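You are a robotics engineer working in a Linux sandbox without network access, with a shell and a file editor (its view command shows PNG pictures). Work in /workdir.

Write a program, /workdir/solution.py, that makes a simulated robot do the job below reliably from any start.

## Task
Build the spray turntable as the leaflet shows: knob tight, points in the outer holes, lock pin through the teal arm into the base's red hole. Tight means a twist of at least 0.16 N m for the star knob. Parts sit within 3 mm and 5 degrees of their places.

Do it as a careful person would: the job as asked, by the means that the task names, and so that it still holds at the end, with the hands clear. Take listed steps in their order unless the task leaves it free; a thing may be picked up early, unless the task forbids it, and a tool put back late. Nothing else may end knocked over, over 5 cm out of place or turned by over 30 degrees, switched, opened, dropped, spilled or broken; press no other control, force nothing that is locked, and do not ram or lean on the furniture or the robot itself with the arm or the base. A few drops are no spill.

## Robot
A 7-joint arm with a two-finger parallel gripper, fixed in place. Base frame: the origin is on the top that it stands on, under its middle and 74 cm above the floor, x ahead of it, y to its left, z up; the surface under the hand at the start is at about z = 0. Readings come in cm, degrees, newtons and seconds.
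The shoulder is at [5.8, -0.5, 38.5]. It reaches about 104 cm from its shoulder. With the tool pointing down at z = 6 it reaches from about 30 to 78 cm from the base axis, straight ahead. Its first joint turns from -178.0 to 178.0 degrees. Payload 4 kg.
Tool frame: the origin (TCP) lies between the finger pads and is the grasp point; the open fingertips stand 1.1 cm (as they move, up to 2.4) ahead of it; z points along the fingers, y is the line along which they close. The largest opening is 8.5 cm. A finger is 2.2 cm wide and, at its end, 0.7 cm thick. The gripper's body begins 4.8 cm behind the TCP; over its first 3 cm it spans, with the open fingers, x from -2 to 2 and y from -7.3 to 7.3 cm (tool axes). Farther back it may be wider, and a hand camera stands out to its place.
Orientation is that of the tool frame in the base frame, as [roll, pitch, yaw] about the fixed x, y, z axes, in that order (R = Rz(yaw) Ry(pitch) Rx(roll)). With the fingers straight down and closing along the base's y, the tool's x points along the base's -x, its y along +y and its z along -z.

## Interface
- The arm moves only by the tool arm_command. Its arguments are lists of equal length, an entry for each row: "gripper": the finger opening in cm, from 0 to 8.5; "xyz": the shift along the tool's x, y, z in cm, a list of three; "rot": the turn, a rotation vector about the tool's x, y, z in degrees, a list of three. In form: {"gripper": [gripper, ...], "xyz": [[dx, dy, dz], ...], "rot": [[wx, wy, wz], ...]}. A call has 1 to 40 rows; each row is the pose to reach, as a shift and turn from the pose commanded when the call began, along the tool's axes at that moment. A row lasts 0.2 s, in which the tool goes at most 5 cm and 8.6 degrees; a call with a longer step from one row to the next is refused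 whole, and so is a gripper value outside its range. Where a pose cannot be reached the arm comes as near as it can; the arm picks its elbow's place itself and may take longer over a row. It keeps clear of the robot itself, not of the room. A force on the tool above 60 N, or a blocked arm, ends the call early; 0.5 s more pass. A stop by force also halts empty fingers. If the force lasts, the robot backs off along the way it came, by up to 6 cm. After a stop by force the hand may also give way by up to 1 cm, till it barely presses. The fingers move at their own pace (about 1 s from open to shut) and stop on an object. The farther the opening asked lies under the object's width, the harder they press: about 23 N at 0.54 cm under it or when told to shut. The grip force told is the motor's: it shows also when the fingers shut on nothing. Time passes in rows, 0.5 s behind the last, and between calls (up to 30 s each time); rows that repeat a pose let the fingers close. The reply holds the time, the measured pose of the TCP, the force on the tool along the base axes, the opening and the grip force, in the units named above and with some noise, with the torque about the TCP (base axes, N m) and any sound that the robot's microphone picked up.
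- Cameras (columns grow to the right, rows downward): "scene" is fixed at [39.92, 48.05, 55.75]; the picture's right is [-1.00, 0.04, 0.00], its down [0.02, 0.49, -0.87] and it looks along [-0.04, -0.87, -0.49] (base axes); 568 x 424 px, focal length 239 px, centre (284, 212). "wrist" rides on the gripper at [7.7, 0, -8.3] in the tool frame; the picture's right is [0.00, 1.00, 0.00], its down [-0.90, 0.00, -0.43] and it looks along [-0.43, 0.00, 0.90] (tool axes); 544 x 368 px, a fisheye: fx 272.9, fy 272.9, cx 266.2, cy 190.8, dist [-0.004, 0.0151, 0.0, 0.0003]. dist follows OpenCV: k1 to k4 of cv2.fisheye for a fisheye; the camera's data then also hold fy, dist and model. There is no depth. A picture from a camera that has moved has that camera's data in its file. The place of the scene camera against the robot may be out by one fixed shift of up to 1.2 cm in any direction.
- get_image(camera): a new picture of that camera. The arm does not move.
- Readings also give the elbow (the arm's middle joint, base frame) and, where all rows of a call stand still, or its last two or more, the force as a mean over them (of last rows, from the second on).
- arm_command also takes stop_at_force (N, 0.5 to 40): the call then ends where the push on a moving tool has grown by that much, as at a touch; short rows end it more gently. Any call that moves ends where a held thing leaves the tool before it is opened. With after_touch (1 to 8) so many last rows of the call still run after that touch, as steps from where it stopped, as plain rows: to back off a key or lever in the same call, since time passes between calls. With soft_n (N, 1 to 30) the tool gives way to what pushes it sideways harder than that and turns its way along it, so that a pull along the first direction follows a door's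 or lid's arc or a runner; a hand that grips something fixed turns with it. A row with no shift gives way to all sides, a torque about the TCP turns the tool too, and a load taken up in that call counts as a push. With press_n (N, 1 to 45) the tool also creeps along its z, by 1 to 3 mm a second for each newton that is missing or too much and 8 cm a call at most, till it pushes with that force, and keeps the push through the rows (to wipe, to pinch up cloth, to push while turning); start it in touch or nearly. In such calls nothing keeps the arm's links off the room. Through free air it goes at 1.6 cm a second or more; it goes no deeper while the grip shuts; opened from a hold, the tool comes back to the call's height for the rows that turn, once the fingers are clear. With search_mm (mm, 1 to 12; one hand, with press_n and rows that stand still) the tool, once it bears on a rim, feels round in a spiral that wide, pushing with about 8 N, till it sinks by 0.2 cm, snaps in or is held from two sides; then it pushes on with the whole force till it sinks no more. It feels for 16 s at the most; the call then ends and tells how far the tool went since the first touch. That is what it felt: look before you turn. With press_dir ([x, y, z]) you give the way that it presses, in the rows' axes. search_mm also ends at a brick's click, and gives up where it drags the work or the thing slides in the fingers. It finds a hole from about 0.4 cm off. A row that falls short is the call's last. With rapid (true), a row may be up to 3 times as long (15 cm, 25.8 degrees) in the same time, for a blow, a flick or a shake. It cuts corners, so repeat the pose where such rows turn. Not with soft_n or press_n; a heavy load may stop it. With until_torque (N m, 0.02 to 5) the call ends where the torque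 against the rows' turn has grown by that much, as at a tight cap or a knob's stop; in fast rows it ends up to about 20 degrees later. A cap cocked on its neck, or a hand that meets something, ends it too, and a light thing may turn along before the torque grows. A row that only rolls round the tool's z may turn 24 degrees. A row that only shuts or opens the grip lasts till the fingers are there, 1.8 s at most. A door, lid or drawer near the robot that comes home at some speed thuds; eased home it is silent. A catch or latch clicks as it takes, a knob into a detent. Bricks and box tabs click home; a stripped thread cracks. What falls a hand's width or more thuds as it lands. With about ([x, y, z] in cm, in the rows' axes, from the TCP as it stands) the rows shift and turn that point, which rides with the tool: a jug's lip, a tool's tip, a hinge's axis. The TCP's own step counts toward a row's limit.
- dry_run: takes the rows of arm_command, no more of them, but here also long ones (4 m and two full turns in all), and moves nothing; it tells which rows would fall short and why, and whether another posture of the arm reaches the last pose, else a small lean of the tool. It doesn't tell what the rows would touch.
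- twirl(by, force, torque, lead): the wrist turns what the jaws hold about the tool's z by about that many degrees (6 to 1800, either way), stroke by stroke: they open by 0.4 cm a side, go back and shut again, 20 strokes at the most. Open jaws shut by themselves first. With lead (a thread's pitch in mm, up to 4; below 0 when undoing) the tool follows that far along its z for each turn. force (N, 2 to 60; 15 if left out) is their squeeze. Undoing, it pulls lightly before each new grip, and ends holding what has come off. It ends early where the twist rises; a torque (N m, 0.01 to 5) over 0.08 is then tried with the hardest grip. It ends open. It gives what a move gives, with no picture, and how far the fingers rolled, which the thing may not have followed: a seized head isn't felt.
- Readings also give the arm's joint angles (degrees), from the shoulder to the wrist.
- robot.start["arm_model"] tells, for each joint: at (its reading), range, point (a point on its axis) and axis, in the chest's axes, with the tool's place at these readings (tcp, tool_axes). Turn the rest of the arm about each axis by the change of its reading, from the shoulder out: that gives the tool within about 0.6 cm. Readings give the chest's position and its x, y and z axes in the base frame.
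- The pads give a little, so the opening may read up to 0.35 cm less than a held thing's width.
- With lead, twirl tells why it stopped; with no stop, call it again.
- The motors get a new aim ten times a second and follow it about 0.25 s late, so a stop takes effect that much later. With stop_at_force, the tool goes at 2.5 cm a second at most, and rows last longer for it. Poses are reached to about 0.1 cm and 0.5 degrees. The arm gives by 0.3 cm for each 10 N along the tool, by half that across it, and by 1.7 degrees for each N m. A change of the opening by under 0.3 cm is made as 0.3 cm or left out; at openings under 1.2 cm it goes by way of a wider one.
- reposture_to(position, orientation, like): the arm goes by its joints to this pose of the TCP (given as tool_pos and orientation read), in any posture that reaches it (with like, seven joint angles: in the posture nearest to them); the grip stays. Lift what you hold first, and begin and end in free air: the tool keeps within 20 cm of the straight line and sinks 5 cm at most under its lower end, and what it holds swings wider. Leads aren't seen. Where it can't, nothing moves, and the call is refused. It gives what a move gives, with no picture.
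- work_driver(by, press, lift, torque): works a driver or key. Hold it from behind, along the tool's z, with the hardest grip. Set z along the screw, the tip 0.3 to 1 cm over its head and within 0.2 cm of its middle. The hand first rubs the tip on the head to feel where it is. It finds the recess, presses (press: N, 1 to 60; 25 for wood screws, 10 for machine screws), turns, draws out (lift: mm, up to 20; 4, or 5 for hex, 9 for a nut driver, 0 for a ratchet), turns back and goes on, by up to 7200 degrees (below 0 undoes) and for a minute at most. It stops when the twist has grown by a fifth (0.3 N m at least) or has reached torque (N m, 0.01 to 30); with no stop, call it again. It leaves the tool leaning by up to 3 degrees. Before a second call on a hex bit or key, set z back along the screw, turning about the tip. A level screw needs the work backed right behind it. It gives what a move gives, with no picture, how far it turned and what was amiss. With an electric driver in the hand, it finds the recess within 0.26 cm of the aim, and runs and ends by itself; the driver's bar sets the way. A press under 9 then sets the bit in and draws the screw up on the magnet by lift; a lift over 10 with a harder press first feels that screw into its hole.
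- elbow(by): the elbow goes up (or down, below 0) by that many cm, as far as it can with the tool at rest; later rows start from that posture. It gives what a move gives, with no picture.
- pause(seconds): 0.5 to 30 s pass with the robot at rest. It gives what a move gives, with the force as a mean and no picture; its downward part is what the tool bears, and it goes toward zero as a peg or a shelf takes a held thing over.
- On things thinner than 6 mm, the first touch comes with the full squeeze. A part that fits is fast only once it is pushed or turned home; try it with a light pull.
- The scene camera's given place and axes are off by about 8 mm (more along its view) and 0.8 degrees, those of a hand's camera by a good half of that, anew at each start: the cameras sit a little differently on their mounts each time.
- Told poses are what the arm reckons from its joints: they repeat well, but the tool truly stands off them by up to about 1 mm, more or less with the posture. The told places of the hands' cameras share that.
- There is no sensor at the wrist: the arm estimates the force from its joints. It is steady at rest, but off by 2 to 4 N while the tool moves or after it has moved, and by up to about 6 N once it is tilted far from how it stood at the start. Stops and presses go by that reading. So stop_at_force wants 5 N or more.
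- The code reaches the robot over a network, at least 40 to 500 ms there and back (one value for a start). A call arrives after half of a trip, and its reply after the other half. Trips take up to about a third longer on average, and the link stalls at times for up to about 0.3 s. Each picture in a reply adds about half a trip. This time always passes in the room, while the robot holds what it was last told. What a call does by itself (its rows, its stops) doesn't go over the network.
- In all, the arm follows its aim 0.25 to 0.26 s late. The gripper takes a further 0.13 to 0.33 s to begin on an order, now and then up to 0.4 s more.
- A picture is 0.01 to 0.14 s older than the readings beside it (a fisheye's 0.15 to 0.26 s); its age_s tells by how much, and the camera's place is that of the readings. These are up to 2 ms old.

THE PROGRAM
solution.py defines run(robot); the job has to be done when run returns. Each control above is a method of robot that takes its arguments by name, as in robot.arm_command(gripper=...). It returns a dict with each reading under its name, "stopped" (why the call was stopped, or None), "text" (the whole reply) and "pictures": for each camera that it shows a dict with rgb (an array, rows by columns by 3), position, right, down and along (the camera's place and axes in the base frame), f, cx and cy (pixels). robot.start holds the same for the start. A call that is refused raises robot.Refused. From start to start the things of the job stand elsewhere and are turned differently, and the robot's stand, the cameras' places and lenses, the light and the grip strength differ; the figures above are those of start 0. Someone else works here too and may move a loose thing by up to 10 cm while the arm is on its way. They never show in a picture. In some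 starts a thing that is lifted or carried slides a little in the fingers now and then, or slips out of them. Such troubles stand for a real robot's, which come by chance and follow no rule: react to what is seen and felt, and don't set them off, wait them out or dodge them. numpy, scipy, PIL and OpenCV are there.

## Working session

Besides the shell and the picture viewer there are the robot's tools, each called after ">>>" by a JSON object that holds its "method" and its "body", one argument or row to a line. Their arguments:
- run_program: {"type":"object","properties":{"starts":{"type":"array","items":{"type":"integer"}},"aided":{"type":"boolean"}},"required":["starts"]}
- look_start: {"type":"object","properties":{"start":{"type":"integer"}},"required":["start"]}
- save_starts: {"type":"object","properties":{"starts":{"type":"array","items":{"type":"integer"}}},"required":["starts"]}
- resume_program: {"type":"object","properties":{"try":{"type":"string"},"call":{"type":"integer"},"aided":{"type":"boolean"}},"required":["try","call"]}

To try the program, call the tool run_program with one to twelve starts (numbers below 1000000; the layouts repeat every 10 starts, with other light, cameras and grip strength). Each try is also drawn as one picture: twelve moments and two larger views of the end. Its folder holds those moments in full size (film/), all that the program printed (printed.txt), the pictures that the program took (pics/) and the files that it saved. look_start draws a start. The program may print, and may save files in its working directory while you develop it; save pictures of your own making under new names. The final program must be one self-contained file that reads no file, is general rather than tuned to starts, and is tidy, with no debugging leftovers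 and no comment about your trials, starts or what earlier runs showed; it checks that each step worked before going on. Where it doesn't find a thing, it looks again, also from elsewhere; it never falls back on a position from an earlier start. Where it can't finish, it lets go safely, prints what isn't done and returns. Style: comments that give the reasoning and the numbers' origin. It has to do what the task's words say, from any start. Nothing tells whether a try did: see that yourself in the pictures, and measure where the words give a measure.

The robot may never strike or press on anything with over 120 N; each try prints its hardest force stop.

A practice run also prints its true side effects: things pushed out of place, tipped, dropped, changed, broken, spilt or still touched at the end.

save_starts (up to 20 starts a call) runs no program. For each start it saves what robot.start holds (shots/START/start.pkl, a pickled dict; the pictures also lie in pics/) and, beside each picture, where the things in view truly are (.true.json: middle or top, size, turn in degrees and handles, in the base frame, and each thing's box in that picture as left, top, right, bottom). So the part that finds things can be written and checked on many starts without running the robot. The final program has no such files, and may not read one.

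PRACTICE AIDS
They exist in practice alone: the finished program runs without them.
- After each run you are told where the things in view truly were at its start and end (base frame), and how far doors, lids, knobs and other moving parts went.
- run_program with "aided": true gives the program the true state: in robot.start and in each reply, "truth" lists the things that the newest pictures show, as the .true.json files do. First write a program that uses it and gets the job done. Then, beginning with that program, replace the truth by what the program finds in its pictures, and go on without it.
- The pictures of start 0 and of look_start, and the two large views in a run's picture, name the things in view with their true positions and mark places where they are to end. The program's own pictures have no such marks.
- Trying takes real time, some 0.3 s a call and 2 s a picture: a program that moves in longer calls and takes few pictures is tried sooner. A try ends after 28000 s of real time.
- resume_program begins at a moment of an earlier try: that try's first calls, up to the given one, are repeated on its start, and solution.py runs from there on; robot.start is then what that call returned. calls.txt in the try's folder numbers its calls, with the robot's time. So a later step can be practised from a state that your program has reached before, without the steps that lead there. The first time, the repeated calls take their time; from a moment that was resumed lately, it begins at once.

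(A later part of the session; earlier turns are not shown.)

```bash
cd /workdir; cat src/b_vision.py
```

```text
# ---------------------------------------------------------------------------------------------
# Pictures.

# The hand camera's nominal place and axes (right, down, along) on the hand, as the robot tells.
CAMERA_PLACE = np.array([7.68, 0, 8.25])
CAMERA_AXES = np.array([[0, -1, 0], [-0.9027, 0, 0.4303], [-0.4303, 0, -0.9027]]).T


def ramp(value, none, full):
    return np.clip((value - none) / (full - none), 0, 1)


class View:
    """One picture with its camera. The mount (a shift and a turn) corrects the told camera."""

    def __init__(self, picture, mount=np.zeros(6)):
        self.picture = picture
        told = np.array([picture["right"], picture["down"], picture["along"]]).T
        self.told = Rotation.from_matrix(told).as_matrix()
        frame = self.told @ CAMERA_AXES.T
        self.hand = pose_of(picture["position"] - frame @ CAMERA_PLACE, frame)
        self.set_mount(mount)
        rgb = cv2.GaussianBlur(picture["rgb"].astype(np.float32), (0, 0), 0.7) + 4
        rows, columns = np.indices(rgb.shape[:2])
        # The fisheye's picture is black beyond about 63 degrees from its axis.
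        radius = np.hypot(columns - picture["cx"], rows - picture["cy"]) / picture["f"]
        self.hidden = np.uint8((radius > 1.09) & ("dist" in picture))
        self.hidden[[0, -1]] = self.hidden[:, [0, -1]] = 1
        self.rgb = rgb / self.white(rgb)
        self.paints = self.sort_paints()

    def set_mount(self, mount):
        self.place = self.picture["position"] + self.told @ mount[:3]
        self.axes = self.told @ Rotation.from_rotvec(np.radians(mount[3:])).as_matrix()
        return self

    def white(self, rgb):
        """The table is neutral and the brightest large thing in view: it shows the light."""
        colours = rgb[(self.hidden == 0) & (rgb.max(2) < 254) & (rgb.min(2) > 0.75 * rgb.max(2))]
        return np.median(colours[colours[:, 2] >= np.percentile(colours[:, 2], 75)], 0)

    def sort_paints(self):
        """Maps of how much each pixel looks like a paint. Colour ratios don't change with the
        light; each limit lies midway between the ratios of the things that it has to tell apart."""
        r, g, b = np.log(self.rgb).transpose(2, 0, 1)
        red, blue, light = r - g, b - g, (r + g + b) / 3
        warm = ramp(blue, -0.09, -0.18)
        detail = np.abs(light - cv2.GaussianBlur(light, (0, 0), 2.5))
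        return {"teal": ramp(red, -0.2, -0.35),
                "warm": warm,
                "wood": warm * ramp(red, 0.5, 0.35),
                "brass": 10 * ramp(-blue - 2 * red, 0, 0.4) * ramp(blue, -0.14, -0.26),
                "yellow": cv2.dilate(ramp(blue, -0.15, -0.25) * ramp(red, 0.26, 0.18), np.ones((3, 3))),
                "grey": 1 - 0.7 * warm,
                "orange": ramp(red, 0.35, 0.52) * ramp(blue, -0.33, -0.5),
                "red": ramp(red, 0.25, 0.5) * ramp(blue + 0.5 * red, -0.05, 0.1),
                "dark": ramp(light, -0.3, -0.45) * ramp(blue, -0.13, -0.06) * ramp(abs(red), 0.3, 0.2),
                "shade": ramp(light, -0.3, -0.8),
                "print": ramp(cv2.GaussianBlur(detail, (0, 0), 4), 0.012, 0.035)}

    def project(self, points):
        q = (points - self.place) @ self.axes
        lens = self.picture
        if "dist" in lens:
            off_axis = np.hypot(q[..., 0], q[..., 1]) + 1e-9
            angle = np.arctan2(off_axis, q[..., 2])
            scale = angle * np.polyval([*lens["dist"][::-1], 1], angle ** 2) / off_axis
        else:
            scale = 1 / np.maximum(q[..., 2], 1e-3)
        return q[..., :2] * scale[..., None] * [lens["f"], lens.get("fy", lens["f"])] + [lens["cx"], lens["cy"]]

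    def pixels(self, points):
        last = np.array(self.hidden.shape[::-1]) - 1
        uv = np.clip(np.rint(self.project(points)), 0, last).astype(int)
        return uv[..., 0], uv[..., 1], self.hidden[uv[..., 1], uv[..., 0]] == 0

    def hide(self, pose, boxes, margin=2):
        """Mark what these boxes cover in the picture as unknown."""
        for b in boxes:
            points = to_world(pose, box_skin(b, max(b[3:6]) / 8))
            points = points[(points - self.place) @ self.axes[:, 2] > 0.5]
            if len(points) > 2:
                hull = cv2.convexHull(np.int32(np.clip(self.project(points), -3000, 3000)))
                cv2.fillConvexPoly(self.hidden, hull, 1)
                cv2.polylines(self.hidden, [hull], True, 1, 2 * margin)

    def outline(self, model, pose, covers):
        """Points of the model that should show as edges, and their normals in the picture."""
        def pixel(points):
            return self.project(to_world(pose, points))

        top, way, out, wall = np.split(model.edges, [3, 6, 9], 1)
        foot = top - np.abs(wall) * UP
        way = pixel(top + 0.01 * way) - pixel(top)
        # A wall that faces the camera ends at its foot; its top blurs into that unless it is tall.
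        facing = (np.sum(out * (to_local(pose, self.place) - top), 1) > 0) & (wall[:, 0] != 0)
        (du, dv), (wu, wv) = (pixel(foot) - pixel(top)).T, way.T
        crisp = ~facing | (np.abs(du * wv - dv * wu) > 3 * np.hypot(wu, wv)) & (wall[:, 0] > 0)
        points, ways = [top[crisp], foot[facing]], [way[crisp], way[facing]]
        hulls = [cv2.convexHull(np.float32(pixel(body)), returnPoints=False)[:, 0] for body in model.hulls]
        for body, hull in zip(model.hulls, hulls):
            loop = body[[*hull, hull[0]]]
            run = np.cumsum([0, *np.linalg.norm(np.diff(pixel(loop), axis=0), axis=1)])
            at = np.arange(0.5, run[-1] - 0.5, 2.0)
            here, onward = (np.stack([np.interp(s, run, c) for c in loop.T], 1) for s in (at, at + 0.4))
            free = np.ones(len(at), bool)
            for other, corners in zip(model.hulls, hulls):
                if other is not body:
                    polygon = np.float32(pixel(other[corners]))
                    free &= [cv2.pointPolygonTest(polygon, tuple(p), True) < -1.5 for p in pixel(here)]
            points.append(here[free])
            ways.append((pixel(onward) - pixel(here))[free])
        points, ways = np.vstack(points), np.vstack(ways)
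        world = to_world(pose, points)
        seen = self.pixels(world)[2]
        sight = self.place - world
        sight /= np.linalg.norm(sight, axis=1, keepdims=True)
        rays = world[:, None] + sight[:, None] * np.arange(0.6, 12, 0.5)[:, None]
        for thing in covers:
            seen &= thing.distance(rays).min(1) > 0.1
        normals = ways[:, ::-1] * [1, -1] / (np.linalg.norm(ways, axis=1, keepdims=True) + 1e-12)
        return points[seen], normals[seen]

    def edge_offsets(self, pixels, normals, reach):
        """How far along each normal the best edge within reach lies; NaN where there is none."""
        if not len(pixels):
            return np.empty(0)
        steps = np.arange(-reach - 1, reach + 1.01, 0.25)
        across = pixels[:, None] + steps[:, None] * normals[:, None]
        beside = normals[:, None, ::-1] * [1, -1]
        profile = np.mean([cv2.remap(self.rgb, np.float32(across + k * beside), None, cv2.INTER_CUBIC,
                                     borderMode=cv2.BORDER_REPLICATE) for k in (-1, 0, 1)], 0)
        slope = np.linalg.norm(profile[:, 4:] - profile[:, :-4], axis=-1)
        before, at, after, steps = slope[:, :-2], slope[:, 1:-1], slope[:, 2:], steps[3:-3]
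        # A step of 2.5 % of the table's brightness per pixel stands clear of the cameras' grain.
        peaks = (at >= before) & (at > after) & (at > 0.025)
        merit = peaks * np.sqrt(at) * np.exp(-0.5 * (steps / reach) ** 2)
        best = np.arange(len(merit)), merit.argmax(1)
        bend = np.minimum(before[best] - 2 * at[best] + after[best], -1e-9)
        return np.where(merit[best] > 0, steps[best[1]] + 0.125 * (before[best] - after[best]) / bend, np.nan)


def likeness(model, poses, views):
    """From 0 to 1: how well the paints in the pictures agree with the model at each pose."""
    if len(poses) > 4000:
        return np.concatenate([likeness(model, part, views) for part in np.array_split(poses, 2)])
    total, count, spots = np.zeros(len(poses)), np.zeros(len(poses)), 0
    for paint, pairs in model.spots.items():
        points = to_world(poses, pairs.reshape(-1, 3))
        spots += len(pairs)
        for view in views:
            column, row, seen = view.pixels(points)
            values = view.paints[paint][row, column]
            step = np.clip(values[:, ::2] - values[:, 1::2], -1, 1)
            if paint in ("grey", "yellow"):
                # A shiny ring takes on any shade, also that of its ground: any contrast counts.
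                colours = view.rgb[row, column]
                contrast = np.linalg.norm(colours[:, ::2] - colours[:, 1::2], axis=-1)
                step = values[:, ::2] * ramp(contrast, 0.04, 0.2)
            seen = seen[:, ::2] & seen[:, 1::2]
            total += (step * seen).sum(1)
            count += seen.sum(1)
    # A thing of which little is in view earns little.
    return total / np.maximum(count, 0.55 * spots)


def polish(model, pose, views, steps):
    """Climb to the best likeness nearby, by these steps (see moved) and then by finer ones."""
    moves = np.array(list(itertools.product(*[(0, -s, s) if s else (0,) for s in steps])))
    for scale in (1, 1, 0.5, 0.5, 0.25):
        poses = np.array([moved(pose, *move) for move in moves * scale])
        scores = likeness(model, poses, views)
        pose = poses[scores.argmax()]
    return scores.max(), pose


def search(model, views, middle, radius, others):
    """The likeliest poses of the model within a radius, best first, as (likeness, pose)."""
    ticks = np.arange(-int(radius / model.grain), int(radius / model.grain) + 1) * model.grain
    places = np.stack(np.meshgrid(ticks, ticks, [0.0]), -1).reshape(-1, 3)
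    places = places[np.linalg.norm(places, axis=1) <= radius] + [*middle[:2], 0]
    floor = support(others, places, model.width / 2) if model.width else np.zeros(len(places))
    if model in BARS:
        floor[:] = 0
    found = []
    for height, lean, lowest, highest in model.rests:
        seeds = (places + (floor + height)[:, None] * UP)[(floor >= lowest) & (floor <= highest)]
        for thing in others:
            if not thing.seat or thing.model in (POINT, PIN, KNOB, NYLON):
                if bool(thing.model.width) == bool(model.width):
                    seeds = seeds[apart(seeds, thing.pose) > 1.8]
            if thing.model is BASE and model in RINGS:
                seeds = seeds[apart(seeds, thing.pose) > 3]
            if thing.model in (STAND, LEAFLET):
                seeds = seeds[thing.distance(seeds) > -0.5]
        period = 360 if lean else model.period
        turn = 10 if model.grain > 1 else 20
        paint = next(iter(model.spots))
        if model not in RINGS:
            # Only places with some of the paint about them are worth the full test.
            about = seeds[:, None] + model.spots[paint][::4, :3].clip(-2.5, 2.5) * [1, 1, 0]
            hits = np.zeros(len(seeds))
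            for view in views:
                column, row, seen = view.pixels(about)
                hits = np.maximum(hits, (view.paints[paint][row, column] * seen).mean(1))
            seeds = seeds[hits > 0.25]
        poses = np.array([[*seed, heading, lean] for seed in seeds for heading in range(0, period or 1, turn)])
        scores = likeness(model, poses, views) if len(poses) else np.zeros(1)
        for _ in range(3):
            if scores.max() > 0.15:
                best = poses[scores.argmax()]
                step = model.grain / 2
                found.append(polish(model, best, views, (step, step, 0, turn / 3 * bool(period), 0)))
                scores[apart(poses, best) < 3 * model.grain + 1] = 0
    return sorted(found, key=lambda pair: -pair[0])


def find_leaflet(views, base):
    """The leaflet stands near the work and faces it. Returns its pose and its outline's share."""
    poses = np.array([[*(base[:3] + level(side) * distance), side + 180 + turn, 0]
                      for distance in np.arange(9, 45, 2.0) for side in np.arange(0, 360, 120 / distance)
                      for turn in range(-72, 73, 8)])
    steps = (1.5, 1.5, 0, 5, 0)
    pose = polish(LEAFLET, poses[likeness(LEAFLET, poses, views).argmax()], views, steps)[1]
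    # The lines between its panels look like its sides, so places further along it are tried too.
    starts = [polish(LEAFLET, moved(pose, left=left), views, steps)[1] for left in (0, -4, 4, -8, 8, -12, 12)]
    fits = [fit(LEAFLET, start, views, steps, reaches=(10, 8, 5, 3, 2)) for start in starts]
    return max(fits, key=lambda pair: pair[1] + likeness(LEAFLET, pair[0][None], views)[0])


def settle(scene, spread, covers, reaches):
    """Fit models to the edges in pictures.

    scene(q) lists (view, model, pose) for the unknowns q, which are expected within their spread
    of 0. Returns q and the share of the visible outline that lies within a pixel of an edge.
    """
    q, spread = np.zeros(len(spread)), np.maximum(spread, 1e-4)
    for reach in reaches:
        marks, sought = [], 0
        for view, model, pose in scene(q):
            points, normals = view.outline(model, pose, covers)
            pixels = view.project(to_world(pose, points))
            offsets = view.edge_offsets(pixels, normals, reach)
            found = ~np.isnan(offsets)
            marks.append((points[found], normals[found], (np.sum(pixels * normals, 1) + offsets)[found]))
            sought += len(points)

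        def misfit(q):
            return np.concatenate([np.sum(view.project(to_world(pose, points)) * normals, 1) - edge
                                   for (view, _, pose), (points, normals, edge) in zip(scene(q), marks)])

        error = misfit(q)
        if len(error) < 12:
            return q, 0.0
        slopes = np.stack([misfit(q + step) - error for step in np.eye(len(q)) * 1e-3], 1) * 1e3
        for _ in range(5):
            # Neighbouring edge points err together, so the outline counts as a dozen readings
            # of 0.35 px for each picture. Stray edges are weighted down.
            weight = 100 * len(marks) / len(error) / (1 + (error / max(0.4, reach / 4)) ** 2)
            step = -np.linalg.solve(slopes.T * weight @ slopes + np.diag(spread ** -2.0),
                                    slopes.T @ (weight * error) + q / spread ** 2)
            q, error = q + step, error + slopes @ step
    return q, np.sum(np.abs(error) < 1) / sought


def fit(model, pose, views, spread, covers=(), reaches=(5, 3, 2, 1.5)):
    q, share = settle(lambda q: [(view, model, moved(pose, *q)) for view in views], spread, covers, reaches)
    return moved(pose, *q), share


def best_fit(model, starts, views, spread, covers=()):
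    """Edges only pull from a few pixels off, so several starts are tried; the first is favoured."""
    best = fit(model, starts[0], views, spread, covers)
    for start in starts[1:]:
        if best[1] < 0.93:
            pose, share = fit(model, start, views, spread, covers)
            best = (pose, share) if share > best[1] + 0.03 else best
    return best


def measure(model, seed, views, covers):
    """Fit a loose thing. One that has fallen may lie propped on another, so it is also tried
    raised and tilted, which has to fit clearly better."""
    turn = 6 * bool(model.period or abs(seed[4]) > 3)
    shifts = [(0, 0)]
    if not model.width:
        shifts += [(-0.6, 0), (0.6, 0), (0, -1), (0, 1), (-1.3, 0), (1.3, 0)]
    elif model in BARS:
        shifts += [(-0.6, 0), (0.6, 0)]
    elif len(views) == 1:
        shifts += [(-0.12, 0), (0.12, 0), (0, -0.12), (0, 0.12)]
    starts = [moved(seed, *shift) for shift in shifts]
    pose, share = best_fit(model, starts, views, (0.5, 0.5, 0, turn, 0), covers)
    propped = pose, 0
    if model in BARS and share < 0.9:
        starts = [moved(pose, up=up, lean=lean) for up, lean in ((0, 0), (1, 3), (1, -3), (2, 7), (2, -7))]
        propped = best_fit(model, starts, views, (0.5, 0.5, 1, turn, 4), covers)
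    elif model in RINGS and share < 0.8 and len(views) == 1:
        starts = [np.array([*seed[:3], heading, 15]) for heading in range(0, 360, 45)]
        propped = best_fit(model, [seed] * bool(seed[4]) + starts, views, (0.5, 0.5, 0.7, 40, 12), covers)
    # A level ring at another height would only be a ring of another size.
    if propped[1] > share + 0.12 and (model in BARS or abs(propped[0][4]) > 6):
        return propped
    return pose, share


def calibrate(views, openings, base):
    """The hand camera's true mount. The pads, which ride with it, fix its place; the base, seen
    from afar at several headings, fixes its turn."""
    fingers = [finger_model(opening) for opening in openings]
    # A shift of the camera looks like the opposite shift of the fingers.
    ticks = np.arange(-1.3, 1.31, 0.07)
    shifts = np.array(list(itertools.product(ticks, ticks, np.arange(-1.8, 1.81, 0.3))))
    scores = sum(likeness(model, view.hand - np.pad(shifts @ view.told.T, ((0, 0), (0, 2))), [view])
                 for view, model in zip(views, fingers))
    rough = np.array([*shifts[scores.argmax()], 0, 0, 0])

    def pads(q):
        return [(copy.copy(view).set_mount(rough + q[:6]), model, view.hand) for view, model in zip(views, fingers)]

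    def pads_and_base(q):
        return pads(q) + [(view, BASE, moved(base, q[6], q[7], 0, q[8])) for view, _, _ in pads(q)]

    q, share = settle(pads, [0.4, 0.4, 0.6, 0.5, 0.5, 0.5], (), (5, 4, 3, 2))
    rough = rough + q
    base = polish(BASE, base, [view.set_mount(rough) for view in views], (0.5, 0.5, 0, 5, 0))[1]
    q, _ = settle(pads_and_base, [0.4, 0.4, 0.4, 0.8, 0.8, 0.8, 1, 1, 10], (), (6, 4, 3, 2, 1.5, 1.5))
    return rough + q[:6], share
```

```bash
cd /workdir; cat src/c_ways.py
```

```text
# ---------------------------------------------------------------------------------------------
# Ways for the hand.

SHOULDER = np.array([6.0, 0.0, 38.5])
UPPER_ARM, FOREARM, WRIST = 42.08, 31.43, 30.95   # from the robot's arm model
CARRY = 9.5                                       # clears the stud and all loose things by over 1 cm
CORNERS = np.array(list(itertools.product((-1, 1), repeat=3)))
SPARE = 1.3                                       # the jaws open this much wider than the part
OVERHANG = 7.5                                    # gripped further off its middle, an arm tips in the pads


def bearing(points):
    return np.degrees(np.arctan2(points[..., 1], points[..., 0] - SHOULDER[0]))


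def posture(hands):
    """The seven joint angles, roughly, with the elbow straight up."""
    wrist = hands[..., :3] + WRIST * axes(hands)[..., 2]
    span = np.linalg.norm(wrist - SHOULDER, axis=-1)

    def corner(a, b, opposite):
        return np.degrees(np.arccos(np.clip((a ** 2 + b ** 2 - opposite ** 2) / (2 * a * b), -1, 1)))

    swing = bearing(wrist)
    roll = wrap(hands[..., 3] - swing)
    shoulder = np.degrees(np.arccos((wrist[..., 2] - SHOULDER[2]) / span)) - corner(UPPER_ARM, span, FOREARM)
    elbow = 180 - corner(UPPER_ARM, FOREARM, span)
    bend = 180 - shoulder - elbow - hands[..., 4] * np.cos(np.radians(roll))
    return np.stack([swing, shoulder, 0 * span, elbow, 0 * span, bend, roll], -1)


def strain(hands, slack=0):
    """A cost that favours an upright hand and joints in mid range; infinite near their ends."""
    swing, _, _, elbow, _, bend, roll = np.moveaxis(np.abs(posture(hands)), -1, 0)
    fine = (elbow > 24 - 4 * slack) & (elbow < 142.5 + slack) & (bend < 110 + 2 * slack) & (roll < 150 + 3 * slack) & (swing < 170)
    cost = np.abs(hands[..., 4]) + hands[..., 4] ** 2 / 50 + roll ** 2 / 1000
    return np.where(fine, cost + np.maximum(34 - elbow, 0) + np.maximum(elbow - 137, 0), np.inf)


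def sweep(way, step=3.0):
    """Poses along a list of waypoints. They swing about the first joint, so the wrist never
    winds up. A step of 3 cm and 7 degrees is well within what a row may do."""
    way = np.array(way)
    side = bearing(way)
    polar = np.stack([apart(way, SHOULDER), side, way[:, 2], wrap(way[:, 3] - side), way[:, 4]], 1)
    rows = [polar[:1]]
    for a, b in zip(polar, polar[1:]):
        out, swing, rise, roll, lean = b - a
        length = np.linalg.norm([out, rise, np.radians(swing) * max(a[0], b[0])])
        count = int(max(length / step, np.hypot(swing + roll, lean) / 7)) + 1
        rows.append(np.linspace(a, b, count + 1)[1:])
    out, side, z, roll, lean = np.vstack(rows).T
    return np.column_stack([SHOULDER[:2] + out[:, None] * level(side)[:, :2], z, side + roll, lean])


def at_height(pose, z):
    return np.array([*pose[:2], z, *pose[3:]])


# Above the palm: the camera's housing, the wrist and the module on it.
CAMERA_SKIN = box_skin(box(3.8, 10.5, -2.2, 2.2, 7, 12), 2.5)
WRIST_SKIN = np.vstack([CAMERA_SKIN, box_skin(drum(4.7, 14, 35), 2.5), box_skin(drum(5, 14, 24, x=4), 2.5)])


@functools.lru_cache
def hand_skin(opening):
    return np.vstack([finger_model(opening).skin, WRIST_SKIN])


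def load_skin(thing, hold):
    return to_world(hold, thing.model.skin)


def whole_skin(opening, thing, hold):
    return hand_skin(opening) if hold is None else np.vstack([hand_skin(opening), load_skin(thing, hold)])


def tips(hold):
    return abs(to_local(hold, -1.5 * UP)[0]) > OVERHANG


def kind_of(hold):
    return tuple(hold.round(1))


@functools.lru_cache
def holds_for(model, tilt):
    """The ways to hold a thing that lies with this lean, as (costs, holds)."""
    lying = abs(tilt) > 45
    # An arm is best gripped just clear of its notch, with the camera over its bore.
    offsets = [side * x for x in (4, 5.5, 7, 9, 11, 13, 15) for side in (1, -1)] if model in BARS else [0]
    options = []
    # With the least bite, the fingertips clear the table under the thinnest ring by 0.1 cm.
    bites = model.bite, 0.65 * model.bite, max(0.35 * model.bite, 0.2), 0.1
    for lean, offset, bite in itertools.product(range(-40, 86 if lying else 46, 5), offsets, bites):
        # A leaning pad reaches lowest with one corner, so the part goes towards that corner.
        aside = -0.45 * np.clip(lean / 20, -1, 1)
        for shift in {aside, aside * (not lying)}:
            spot = np.array([shift, 0, bite - tip_reach(model.width), 0, tilt - lean])
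            cost = 9 * abs(offset) + 4 * max(-offset, 0) + 60 * (1 - bite / model.bite) + lying * spot[4] ** 2 / 50
            if -50 < -spot[4] < 86 or lying and abs(lean) < 30:
                options.append((cost, [*to_world(spot, [[offset, 0, 0]])[0], *spot[3:]]))
    return tuple(map(np.array, zip(*options)))


class Seat:
    """A part's place: at this height, so far along the thing that takes it, turned so against it
    (None: any way). The part's lower end enters at the mouth; it may fall the last drop cm."""

    def __init__(self, anchor, height, mouth, drop=0.0, along=0.0, turn=None):
        self.anchor, self.height, self.mouth = anchor, height, mouth
        self.drop, self.along, self.turn = drop, along, turn

    def pose(self, heading):
        """The seated part's pose, as near to this heading as it may be."""
        pose = at_height(moved(self.anchor.pose, self.along), self.height)
        if self.turn is None:
            pose[3:] = heading, 0
        else:
            pose[3] += self.turn
            pose = pose if abs(wrap(pose[3] - heading)) <= 90 else flipped(pose)
        return pose

    def poses(self):
        headings = range(0, 360, 15) if self.turn is None else self.anchor.pose[3] + self.turn + np.array([0, 180])
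        return np.array([self.pose(heading) for heading in headings])


class Bench:
    """All things of the work place, as far as they are known, and the ways between them."""

    def __init__(self):
        self.things = [Thing(STAND, np.zeros(5))]

    def add(self, model):
        self.things.append(Thing(model))
        return self.things[-1]

    def known(self, *but):
        return [thing for thing in self.things if thing.pose is not None and thing not in but]

    def gaps(self, hands, skin, but=None):
        """For each pose, the skin's distance from the table and from each box, up to 2 cm."""
        points = axes(hands) @ skin.T + hands[:, :3, None]
        lowest, highest = points.min(2), points.max(2)
        gaps = [np.minimum(lowest[:, 2], 2)]
        for thing in self.known(but):
            boxes = np.array(thing.model.boxes)
            corners = to_world(thing.pose, boxes[:, None, :3] + boxes[:, None, 3:6] * CORNERS)
            for b, low, high in zip(boxes, corners.min(1) - 2, corners.max(1) + 2):
                gap = np.full(len(hands), 2.0)
                near = np.flatnonzero(((highest > low) & (lowest < high)).all(1))
                if len(near):
                    x, y, z = points[near].swapaxes(0, 1)
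                    which, k = np.nonzero((z < high[2]) & (x > low[0]) & (x < high[0]) & (y > low[1]) & (y < high[1]))
                    np.minimum.at(gap, near[which], box_distance(b, to_local(thing.pose, points[near[which], :, k])))
                gaps.append(gap - 0.5 * (thing.model is STAND))
        return np.stack(gaps, 1)

    def passable(self, way, opening, thing, hold, margin):
        """The hand and its load keep the margin all the way, unless the way ends nearer than that."""
        hands = sweep(way, 1.5)
        if np.isinf(strain(hands[2:], 1)).any():
            return False
        for skin in [hand_skin(opening)] + ([] if hold is None else [load_skin(thing, hold)]):
            gaps = self.gaps(hands, skin, thing)
            ends = gaps[[0, -1]].min(0)
            # The boxes have no holes, so a peg that ends in one passes deeper on its way.
            if (gaps < np.minimum(ends - 0.05 - (ends < -0.05), margin)).any():
                return False
        return True

    def way_up(self, hand, opening, thing, hold):
        """From low down to carrying height; from under the stand's plate it leads sideways first."""
        lowest = to_world(hand, whole_skin(opening, thing, hold))[:, 2].min()
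        top = moved(hand, up=max(CARRY - lowest, 0))
        ways = [[hand, top]]
        if hold is not None and lowest < 0.5:
            ways += [[hand, moved(hand, up=0.5), moved(hand, *shift, 0.5), moved(top, *shift)]
                     for length in (3, 6, 9, 12) for shift in length * level(np.arange(0, 360, 45))[:, :2]]
        return next((way for way in ways if self.passable(way, opening, thing, hold, 0.6)), None)

    def routes(self, start, goal, opening, thing, hold, hub):
        """Lists of waypoints from start to goal, the lowest first, if need be by way of the hub.
        The last but one is above the goal. An arm that would tip is dragged, not lifted."""
        if hold is not None and tips(hold) and to_world(start, load_skin(thing, hold))[:, 2].min() < 0.5:
            drag = [start, moved(start, up=0.2), moved(goal, up=0.2), goal]
            if (self.passable(drag, opening, thing, hold, 0.6)
                    and self.passable([goal, moved(goal, up=CARRY)], opening + SPARE, thing, None, 0.6)):
                yield drag
            return
        out = self.way_up(start, opening, thing, hold)
        back = out and self.way_up(goal, opening, thing, hold)
        if not back:
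            return
        a, b = out[-1], back[-1]
        middle = [np.array([*hub[:2], max(a[2], b[2]), bearing(hub), lean]) for lean in (a[4], b[4])]
        for rise in (0, 3, 8, 16):
            for vias in ([], [np.array([*a[:3], *b[3:]])], [np.array([*b[:3], *a[3:]])], middle):
                way = [a] + [moved(pose, up=rise) for pose in (a, *vias, b)] + [b]
                if self.passable(way, opening, None if hold is None else thing, hold, 1.3):
                    yield out[:-1] + way + back[-2::-1]

    def grips(self, thing, barred):
        """The grips that have room, the best first, as (hand, hold); but none of the barred kinds."""
        model, pose = thing.model, thing.pose
        if abs(pose[4]) > 3 or model in BARS:
            poses = [pose, flipped(pose)]
        else:
            poses = [moved(pose, turn=turn) for turn in range(0, 360, model.period or 15)]
        options = [(*holds_for(model, round(pose[4], 1)), pose) for pose in poses]
        costs, holds, hands = map(np.concatenate, zip(*[(c, h, hand_for(pose, h)) for c, h, pose in options]))
        costs += np.maximum(strain(hands), strain(hands + [0, 0, 7, 0, 0]))
        if model in BARS:
            costs[thing.distance(to_world(hands, CAMERA_SKIN)).min(1) < 0.4] = np.inf
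        order = [k for k in np.argsort(costs) if np.isfinite(costs[k]) and kind_of(holds[k]) not in barred]
        for batch in np.array_split(order, len(order) // 150 + 1):
            if len(batch):
                tight = self.tightness(hands[batch], model, thing)
                for k in batch[np.argsort(costs[batch] + tight)][:np.isfinite(tight).sum()]:
                    yield hands[k], holds[k]

    def tightness(self, hands, model, but):
        """A cost for want of room beside the jaws, open and shut; infinite where they would touch."""
        skin = np.vstack([hand_skin(model.width), hand_skin(model.width + SPARE)])
        fine = self.gaps(hands, skin, but).min(1) > 0.07
        cost = np.full(len(hands), np.inf)
        if fine.any():
            # Raised a little, the fingertips no longer count what lies just under them.
            cost[fine] = 25 * np.maximum(0.8 - self.gaps(hands[fine] + [0, 0, 0.5, 0, 0], skin, but).min(1), 0)
        return cost

    def landings(self, thing, hold, seats, slack=0):
        """Where the hand can let go of its load, the best first, as (hand, seat, the load's fall).
        A plan is made without slack, which leaves that for a grip that turns out a little off."""
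        options = [(hand_for(moved(pose, up=fall), hold), seat, fall) for seat in seats for pose in seat.poses()
                   for fall in np.arange(0, seat.drop + 0.3 * slack + 0.01, 0.15)
                   if not (seat.anchor.model and tips(hold))]
        hands = np.reshape([option[0] for option in options], (-1, 5))
        costs = strain(hands, slack) + [30 * option[2] for option in options]
        fine = np.isfinite(costs)
        if fine.any():
            costs[fine] += self.tightness(hands[fine], thing.model, thing)
        return [options[k] for k in np.argsort(costs) if np.isfinite(costs[k])]

    def pushes(self, thing):
        """Strokes of the shut fingers that bring a loose part into the open, the best first, as (start, end)."""
        pose, fingers = thing.pose, hand_skin(0)
        body = to_world(pose, thing.model.skin)
        floor = max(body[:, 2].min(), 0) + (0.3 if abs(pose[4]) > 45 else 0.15)
        # The open jaws need about this much room round a part, from just over the table upward.
        room = box_skin(drum(thing.model.width / 2 + 2, 2.2, 14), 1.5)
        options = []
        for side, length in itertools.product(range(0, 360, 15), (4, 6, 8, 11, 14)):
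            ahead = level(side)
            path = np.linspace(pose, pose + [*length * ahead, 0, 0], 9)
            gaps = self.gaps(path, thing.model.skin, thing)
            clear = self.gaps(path[-1:] * [1, 1, 0, 0, 0], room, thing).min()
            # A part whose peg is in a hole lies deep in another's box, and can't be pushed.
            if clear < 0 or (gaps < np.minimum(gaps[0] - 0.2, 0)).any() or gaps[0].min() < -0.9:
                continue
            for turn, lean, left in itertools.product((0, 90, 180, 270), (0, 20, 40, 55, 70, -20, -40), (0, 0.6, -0.6)):
                # The hand starts with its lowest corner just over the floor, and 0.7 cm behind the part.
                start = np.array([*pose[:3] + left * level(side + 90), side + turn, lean])
                start[2] += floor - to_world(start, fingers)[:, 2].min()
                tips = to_world(start, fingers)
                tips = tips[tips[:, 2] < max(body[:, 2].max(), floor + 0.1)]
                start[:3] -= ahead * ((tips @ ahead).max() - (body @ ahead).min() + 0.7)
                end = start + [*(length + 0.7) * ahead, 0, 0]
                options.append((6 * length - 15 * clear + 30 * abs(left) + strain(start) + strain(end), start, end))
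        for cost, start, end in sorted(options, key=lambda option: option[0]):
            if np.isfinite(cost) and self.gaps(sweep([start, end], 1), fingers, thing).min() > 0.05:
                yield start, end

    def berths(self, thing):
        """Free places on the table for an arm or a part that lies, the nearest first."""
        here, skin = thing.pose, thing.model.skin
        height, lean = thing.model.rests[-1][:2]
        rest = np.array([*here[:2], height, here[3], np.copysign(lean, here[4])])
        shifts = [(0, 0)] + [length * level(side)[:2] for length in (2, 4, 6, 9, 12, 17, 24) for side in range(0, 360, 30)]
        poses = np.array([moved(rest, *shift, turn=turn) for shift in shifts for turn in range(-180, 180, 12)])
        travel = np.linalg.norm(to_world(poses, skin) - to_world(here, skin), axis=-1).max(1)
        for pose in poses[np.argsort(travel)]:
            way = np.linspace(pose, rest, 8)[:8 if thing.model in BARS else 1]
            gaps = self.gaps(way, skin, thing)[:, 1:]
            if gaps[0].min() > 0.7 and gaps.min() > -0.05:
                yield pose
```

```bash
cd /workdir; cat src/d_arm.py
```

```text
# ---------------------------------------------------------------------------------------------
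# The robot.

class Arm:
    def __init__(self, robot):
        self.robot, self.reading, self.jaws = robot, robot.start, 8.5

    @property
    def tool(self):
        return Rotation.from_euler("xyz", self.reading["orientation"], degrees=True)

    @property
    def pose(self):
        return pose_of(self.reading["tool_pos"], self.tool.as_matrix() @ AS_TOOL)

    @property
    def opening(self):
        return self.reading["opening"]

    def call(self, control, **arguments):
        try:
            self.reading = control(**arguments)
        except self.robot.Refused as refusal:
            raise Setback(f"the robot refused a move ({refusal})") from None
        return self.reading["stopped"]

    def rows(self, hands):
        back = self.tool.inv()
        turns = back * Rotation.from_matrix(axes(hands) @ AS_TOOL)
        return {"gripper": [self.jaws] * len(hands),
                "xyz": back.apply(hands[:, :3] - self.reading["tool_pos"]).tolist(),
                "rot": turns.as_rotvec(degrees=True).tolist()}

    def reaches(self, way):
        hands = sweep([self.pose, *way])
        hands = hands[np.linspace(0, len(hands) - 1, min(len(hands), 40)).round().astype(int)]
        try:
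            return "would fall short" not in self.robot.dry_run(**self.rows(hands))["text"]
        except self.robot.Refused:
            return False

    def move(self, *way, touch=None):
        """Go along the waypoints. With touch, go slowly, stop at that force and tell whether it came."""
        hands = sweep([self.pose, *way], 0.5 if touch else 3.0)[1:]
        # Two rows at rest let the arm, which follows 0.25 s late, arrive before it is read.
        hands = np.vstack([hands, hands[-1], hands[-1]])
        for part in np.array_split(hands, len(hands) // (30 if touch else 14) + 1):
            stop = self.call(self.robot.arm_command, **self.rows(part), **({"stop_at_force": touch} if touch else {}))
            if stop and touch and "force" in stop:
                return True
            if stop:
                raise Setback(stop)
            if np.linalg.norm(self.pose[:3] - part[-1, :3]) > 1.5:
                raise Setback("the arm fell short of its way")
            if not touch:
                self.keep_elbow_up()
        return False

    def keep_elbow_up(self):
        """Left to itself, the elbow drifts sideways as the hand turns, and could meet the wall."""
        if abs((self.reading["elbow"] - SHOULDER) @ level(posture(self.pose)[0] + 90)) > 7:
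            self.call(self.robot.elbow, by=30)

    def contorted(self):
        """Whether the wrist has flipped over, which halves its useful range."""
        return np.abs(wrap(self.reading["joint angles"] - posture(self.pose))).max() > 90

    def reposture(self, hand):
        """Go to a pose in free air, with the elbow straight up."""
        orientation = Rotation.from_matrix(axes(hand) @ AS_TOOL).as_euler("xyz", degrees=True)
        stop = self.call(self.robot.reposture_to, position=hand[:3].tolist(), orientation=orientation.tolist(),
                         like=posture(hand).tolist())
        if stop:
            raise Setback(stop)

    def set_jaws(self, opening):
        self.jaws = opening
        self.call(self.robot.arm_command, gripper=[opening], xyz=[[0, 0, 0]], rot=[[0, 0, 0]])

    def feel_in(self, force):
        """Press down and feel round for the hole."""
        still = [[0, 0, 0]] * 5
        self.call(self.robot.arm_command, gripper=[self.jaws] * 5, xyz=still, rot=still, press_n=force,
                  search_mm=3, press_dir=self.tool.inv().apply(-UP).tolist())

    def twist(self, angle, torque, pitch):
        """Screw on what is between the jaws; tell whether the torque was reached."""
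        stop = self.call(self.robot.twirl, by=angle, force=15, torque=torque, lead=pitch) or ""
        if "nothing" in stop:
            raise Setback(stop)
        return "torque asked for" in stop

    def picture(self, camera="wrist"):
        return self.robot.get_image(camera=camera)["pictures"][camera]
```

```bash
cd /workdir; head -n 330 src/e_job.py
```

```text
# ---------------------------------------------------------------------------------------------
# The job.

ATTEMPTS = 7
SURE = 1.15       # likeness plus share of the outline; things in plain view reach 1.3 to 2
TOUCH = 7         # N; the force reading is off by up to 4 N while the arm moves
TWIST = 0.3       # N m; well over the 0.16 asked, as the wrist only estimates it
PITCH = 1.25      # mm, of the M8 stud
STROKE = 120      # of the wrist on the knob; longer strokes swing the elbow far out
KNOB_TIGHT = CROSS_TOP + 0.45 + KNOB_DROP
KNOB_SET = KNOB_TIGHT + 0.85   # where it meets the thread, six turns higher


class Job:
    def __init__(self, robot):
        self.arm, self.bench = Arm(robot), Bench()
        self.base = self.bench.add(BASE)
        # Large and plain things come first: they carry the small ones, and can't be taken for them.
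        for model in (BOARD, BLOCK, TEAL, WOOD, KNOB, PIN, POINT, POINT, POINT, POINT, NYLON, RACE, RACE, CAGE):
            self.bench.add(model)
        self.leaflet = self.bench.add(LEAFLET)
        self.board, self.block, self.teal, self.wood, self.knob = self.bench.things[2:7]
        self.mount = np.zeros(6)
        self.load = None               # the thing in the hand
        self.grasp = self.hold = None  # its pose there: as it was gripped, and as last seen
        self.source = None             # the place that it came from
        self.unchecked = None          # (thing, seat): it left the hand there, and is yet to be seen
        self.mistakes = collections.deque(maxlen=2)   # the last finds, as (model, pose), that were of no use

        # Seat heights follow from the hub's and the parts' thicknesses. A ring falls the last
        # bit, since the fingertips reach below it.
        self.lock_hole = Seat(self.teal, CROSS_TOP + 1.0, CROSS_TOP, 0.6, RED_HOLE)
        holes = [Seat(arm, CROSS_TOP + 0.6, CROSS_TOP, 0.8, side * OUTER_HOLE)
                 for arm in (self.teal, self.wood) for side in (1, -1)]

        def fitting(model, *seats):
            return functools.partial(self.install, model, seats)

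        self.steps = {
            "lower bearing race": fitting(RACE, Seat(self.base, HUB_TOP + 0.2, STUD_TOP, 1.2)),
            "roller cage": fitting(CAGE, Seat(self.base, HUB_TOP + 0.65, STUD_TOP, 1.2)),
            "upper bearing race": fitting(RACE, Seat(self.base, HUB_TOP + 1.1, STUD_TOP, 1.2)),
            "teal arm": fitting(TEAL, Seat(self.base, CROSS_TOP - 0.9, STUD_TOP, turn=0)),
            "wooden arm": fitting(WOOD, Seat(self.teal, CROSS_TOP - 0.9, STUD_TOP, turn=90)),
            "nylon washer": fitting(NYLON, Seat(self.base, CROSS_TOP + 0.2, STUD_TOP, 0.45)),
            "star knob": fitting(KNOB, Seat(self.base, KNOB_SET, STUD_TOP)),
            "tightening the knob": self.tighten,
            "lock pin": fitting(PIN, self.lock_hole),
            **{f"painting point {k}": fitting(POINT, *holes) for k in (1, 2, 3, 4)}}
        self.done = {}

    def all(self, model):
        return [thing for thing in self.bench.things if thing.model is model]

    def fitted(self):
        return [thing for thing in self.bench.things if thing.seat]

    def covers(self, thing):
        return [other for other in self.fitted() + [self.base] if other is not thing]

    def home(self, turn=0.0):
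        """From here the hand camera sees the whole work place, and the hand clears the leaflet."""
        return np.array([*self.base.pose[:2], 35, bearing(self.base.pose) + turn, 10])

    # Looking ---------------------------------------------------------------------------------

    def view(self, picture, opening):
        view = View(picture, self.mount)
        view.hide(view.hand, finger_model(opening).boxes)
        view.hide(np.zeros(5), STAND.boxes[1:])
        return view

    def look(self):
        """A picture of the hand camera. The load is measured in it, then blanked out."""
        view = self.view(self.arm.picture(), self.arm.opening)
        if self.load:
            self.check_grip()
            self.measure_hold(view)
            view.hide(self.load.pose, self.load.model.boxes)
        return view

    def find_base(self):
        """The fixed camera shows the base roughly; if the arm is in its way, the arm looks too."""
        pictures = [self.arm.robot.start["pictures"]["scene"]]
        for side in (0, 60, -60, None):
            found = [pair for picture in pictures
                     for pair in search(BASE, [View(picture)], (30, 0), 70, self.bench.known())]
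            likely, self.base.pose = max(found, key=lambda pair: pair[0], default=(0, None))
            if likely > 0.62:
                return
            self.base.pose = None
            if side is not None:
                self.arm.reposture(np.array([*(SHOULDER + 38 * level(side))[:2], 40, side, 10]))
                pictures = [self.arm.picture("scene"), self.arm.picture()]
        raise Setback("the turntable's base is nowhere to be seen")

    def begin(self):
        """Calibrate the hand camera above the base, and find all things in the same pictures."""
        self.arm.move(at_height(self.arm.pose, max(self.arm.pose[2], 36)))
        self.find_base()
        self.arm.reposture(self.home())
        for shift in (0, 25, -25):
            pictures, openings = [], []
            for turn, opening in ((0, 8.5), (60, 5.5), (-60, 2.4)):
                self.arm.set_jaws(opening)
                self.arm.move(self.home(turn + shift))
                pictures.append(self.arm.picture())
                openings.append(self.arm.opening)
            views = [View(picture) for picture in pictures]
            found = search(BASE, views, self.base.pose, 14, [])
            self.base.pose = found[0][1] if found else self.base.pose
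            self.mount, share = calibrate(views, openings, self.base.pose)
            if share > 0.75:
                return self.take_stock(list(map(self.view, pictures, openings)))
        raise Setback("the hand camera doesn't show the fingertips clearly")

    def survey(self, attempt=0):
        """Look all round from above; later attempts look from other places."""
        if not self.travel([self.home()]) or self.arm.contorted():
            self.arm.reposture(self.home())
        spot = moved(self.home(), *((0, 0), (-6, 0), (0, 12), (0, -12))[attempt % 4])
        views = []
        for turn in (0, 60, -60):
            self.travel([moved(spot, turn=turn + (0, 25, -25)[attempt % 3]), self.home(turn)])
            views.append(self.look())
        self.take_stock(views)
        return views

    def take_stock(self, views):
        pose, share = find_leaflet(views, self.base.pose)
        if self.leaflet.pose is None or share > 0.75:
            self.leaflet.pose = pose
        for view in views:
            view.hide(self.leaflet.pose, LEAFLET.boxes[:-1], 0)
        self.track_turntable(views, 14)
        loose = [thing for thing in self.bench.things[2:-1] if not thing.seat and thing is not self.load]
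        # What the load hides is taken to be still there.
        loose = [thing for thing in loose
                 if thing.pose is None or any(view.pixels(thing.pose[:3])[2] for view in views)]
        for thing in loose:
            thing.lose()
        for thing in loose:
            areas = [(self.base.pose, 70)]
            if thing.model in RINGS and self.board.pose is not None:
                areas.insert(0, (self.board.pose, 8))
            for middle, radius in areas:
                merit, pose = self.locate(thing, views, middle, radius, thing.last_seen)
                if merit > SURE:
                    thing.pose = pose
                    break
            if thing.pose is None and not thing.model.width:
                thing.pose = thing.last_seen

    def hover_over(self, place, height, turns=(0, 60, -60, 120, -120)):
        """Leaning by 10 degrees, the camera has the spot under the fingers in mid picture."""
        return self.travel(np.array([*place[:2], height, bearing(place) + turn, lean])
                           for lean in (10, 30, -10) for turn in turns)

    def seek(self, thing):
        """Look for a missing part from closer by: first where it was, then all round the base."""
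        self.mistakes.clear()
        holder = self.board if thing.model in RINGS else self.block
        places = [thing.last_seen, holder.pose, self.base.pose]
        places += [moved(self.base.pose, *shift[:2]) for shift in 27 * level(np.arange(0, 360, 45))]
        best = (0, None)
        for place in places:
            if place is not None and best[0] < SURE + 0.2 and self.hover_over(place, 18):
                view = self.look()
                view.hide(self.leaflet.pose, LEAFLET.boxes[:-1], 0)
                best = max(best, self.locate(thing, [view], place, 22), key=lambda option: option[0])
        if best[0] < SURE:
            raise Setback(f"no loose {thing.model.name} is to be seen")
        thing.pose = best[1]

    def locate(self, thing, views, middle, radius, last=None, model=None):
        """The best pose for a loose thing in this area, with its merit: likeness plus share."""
        model, others = model or thing.model, self.bench.known(thing)
        seeds = [pose for likely, pose in search(model, views, middle, radius, others)[:4] if likely > 0.25]
        barred = [pose for kind, pose in self.mistakes if kind is model]
        barred += [other.pose for other in others if other.model is model]
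        best = (0, None)
        for seed in seeds + ([] if last is None else [last]):
            pose, share = measure(model, seed, views, [other for other in others if other.model in (BLOCK, BASE)])
            # From afar an upright point can pass for one that lies, so that needs more proof.
            merit = likeness(model, pose[None], views)[0] + share - 0.1 * (abs(pose[4]) > 45) * (1 + (pose[2] > 2))
            if merit > best[0] and all(np.linalg.norm(pose[:3] - other[:3]) > 1.2 for other in barred):
                best = merit, pose
        return best

    def track_turntable(self, views, radius=0):
        """Update the base, the cross, which turns freely, and all that is built in."""
        starts, covers = [self.base.pose], self.fitted()
        if radius:
            found = [pose for _, pose in search(BASE, views, self.base.pose, radius, [])]
            # The teal arm hides the red hole; then the base's heading is known from before.
            starts = starts + [np.append(pose[:3], starts[0][3:]) for pose in found] if self.teal.seat else found + starts
        # A load can hide the base. With under a quarter of its rim in view, the last measure stands.
        if sum(len(view.outline(BASE, self.base.pose, covers)[0]) for view in views) > 30:
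            pose, share = best_fit(BASE, starts, views, (0.4, 0.4, 0, 0 if self.teal.seat else 5, 0), covers)
            if share < 0.45:
                raise Setback("the base is not where it was")
            self.base.pose = pose
        if self.teal.seat:
            middle = at_height(self.base.pose, self.teal.pose[2])
            poses = np.array([moved(middle, turn=turn) for turn in range(-90, 90, 2)])
            scores = likeness(TEAL, poses, views)
            if scores.max() > 0.2:
                self.teal.pose = fit(TEAL, poses[scores.argmax()], views, (0.1, 0.1, 0, 3, 0), self.covers(self.teal))[0]
        for model in (RACE, CAGE, WOOD, NYLON, KNOB, PIN, POINT):
            for thing in self.all(model):
                if thing.seat:
                    thing.pose = thing.seat.pose(thing.pose[3])

    def track(self, seat, view):
        """Measure anew the thing that has this seat."""
        anchor = seat.anchor
        if seat.along:
            starts = [moved(anchor.pose, turn=turn) for turn in (0, 1.5, -1.5, 3, -3)]
            pose, share = best_fit(anchor.model, starts, [view], (0.15, 0.15, 0, 2, 0), self.covers(anchor))
            if share < 0.4:
                raise Setback("the cross is not where it was")
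            anchor.pose = pose
        elif anchor.model:
            self.track_turntable([view])

    def spot(self, thing):
        """Measure a loose thing from close by; tell how far it lies from where it was thought."""
        view, model, before = self.look(), thing.model, thing.pose
        merit, pose = self.locate(thing, [view], before, 12 if model in BARS else 3, before)
        rivals = [self.locate(thing, [view], pose, 0.5, pose, other)[0] for other in RINGS
                  if merit and model in RINGS and other is not model]
        if merit < SURE or max(rivals, default=0) > merit + 0.15:
            if model not in BARS:
                self.mistakes.append((model, before))
            thing.lose()
            raise Setback(f"a close look shows no {model.name} where it was")
        if model not in BARS and abs(pose[4]) < 3:
            period = model.period or 1e-9
            pose[3] -= period * round((pose[3] - before[3]) / period)
        thing.pose = pose if abs(wrap(pose[3] - before[3])) <= 90 else flipped(pose)
        if apart(pose, before) > 2:
            raise Setback(f"the {model.name} lies {apart(pose, before):.0f} cm from where it was")
        turn = np.linalg.norm(axes(thing.pose) - axes(before), axis=0)[0 if model.period else 2]
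        return max(np.linalg.norm(pose[:3] - before[:3]), np.degrees(turn) / 8)

    def measure_hold(self, view):
        """The pads fix the load sideways, but it can slide and pivot between them."""
        model, pose = self.load.model, carried(view.hand, self.grasp)
        turn = 1 * (model in BARS)
        near, share = fit(model, pose, [view], (0.15, 0.1, 0.08, turn, 1.5))
        if share < 0.8:
            starts = [polish(model, pose, [view], (0.3, 0, 0.3, 0, 5))[1]]
            starts += [moved(pose, ahead, up=up) for ahead, up in ((0.4, 0), (-0.4, 0), (0, -0.4))]
            starts += [carried(moved(view.hand, lean=lean), self.grasp) for lean in (3, -3)]
            slid, slid_share = best_fit(model, starts, [view], (0.4, 0.1, 0.4, turn, 8))
            # Rounded edges leave the distance in doubt, so only a slide across the picture counts.
            shift = view.project(to_world(slid, model.skin)) - view.project(to_world(pose, model.skin))
            if slid_share > share + 0.15 and np.abs(shift).max() > 4:
                near, share, self.grasp = slid, slid_share, hold_of(view.hand, slid)
        self.load.pose, self.hold = near, hold_of(view.hand, near)
        return share

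    def sits(self, thing, views):
        """Whether the pictures show the part in its seat."""
        model, place = thing.model, thing.seat.pose(thing.pose[3])
        if model is KNOB:
            place = polish(model, place, views, (0, 0, 0, 12, 0))[1]
        pose, share = fit(model, place, views, (0.1, 0.1, 0.3, 3 * bool(model.period), 0), self.covers(thing))
        return (share > 0.55 and share + likeness(model, pose[None], views)[0] > SURE
                and np.all(np.abs(pose - place)[:4] < [0.4, 0.4, 0.33, 10]))

    def confirm(self, thing):
        """See that the part is in its seat, if need be from other sides too."""
        for turns in (None, (60, 120), (-60, -120), (0,)):
            if self.hover_over(thing.pose, 16, turns) if turns else apart(self.arm.pose, thing.pose) < 12:
                view = self.look()
                self.track(thing.seat, view)
                if self.sits(thing, [view]):
                    return True
        return False

    # Handling --------------------------------------------------------------------------------

    def skin(self):
        return whole_skin(self.load.model.width, self.load, self.hold) if self.load else hand_skin(self.arm.jaws)

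    def routes(self, start, goal, thing=None):
        if self.load:
            return self.bench.routes(start, goal, self.load.model.width, self.load, self.hold, self.home())
        opening = thing.model.width + SPARE if thing else self.arm.jaws
        return self.bench.routes(start, goal, opening, thing, None, self.home())

    def travel(self, hands):
        """Go to the first of these poses that has room and can be reached; tell whether there was one."""
        skin = self.skin()
        for hand in hands:
            if self.bench.gaps(hand[None], skin, self.load).min() > 0.7:
                for way in itertools.islice(self.routes(self.arm.pose, hand), 3):
                    if self.arm.reaches(way):
                        self.arm.move(*way)
                        return True
        return False

    def lower(self, hand, force=TOUCH):
        """Go down gently; tell how far above the pose a touch ended that."""
        self.arm.move(hand, touch=force)
        return self.arm.pose[2] - hand[2]

    def rise(self):
        opening = self.load.model.width if self.load else self.arm.jaws
        way = self.bench.way_up(self.arm.pose, opening, self.load, self.hold if self.load else None)
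        self.arm.move(*(way or [moved(self.arm.pose, up=6)]))

    def make_room(self):
        """Where the cross would hit the leaflet, nudge that back, by well under the 5 cm allowed."""
        leaflet = self.leaflet.pose
        cross = np.vstack([to_local(leaflet, to_world(moved(self.base.pose, up=CROSS_TOP - 0.9, turn=turn), TEAL.skin))
                           for turn in (0, 90)])
        gap = np.min(cross[:, 0] - SHEET[0] * cross[:, 2] / SHEET[2], where=np.abs(cross[:, 1]) < 22, initial=9)
        if gap > 0.8:
            return
        self.arm.set_jaws(2.4)
        # Fingertips 3 cm over the table meet the sheet when the TCP is 0.4 cm behind its lower edge.
        if self.travel(moved(leaflet, 3.5, up=5.4, turn=turn) for turn in (0, 180)):
            start = self.arm.pose
            self.arm.move(start - [*(3.9 + min(2 - gap, 3.2)) * level(leaflet[3]), 0, 0], touch=20)
            self.arm.move(start)
            self.survey()
```

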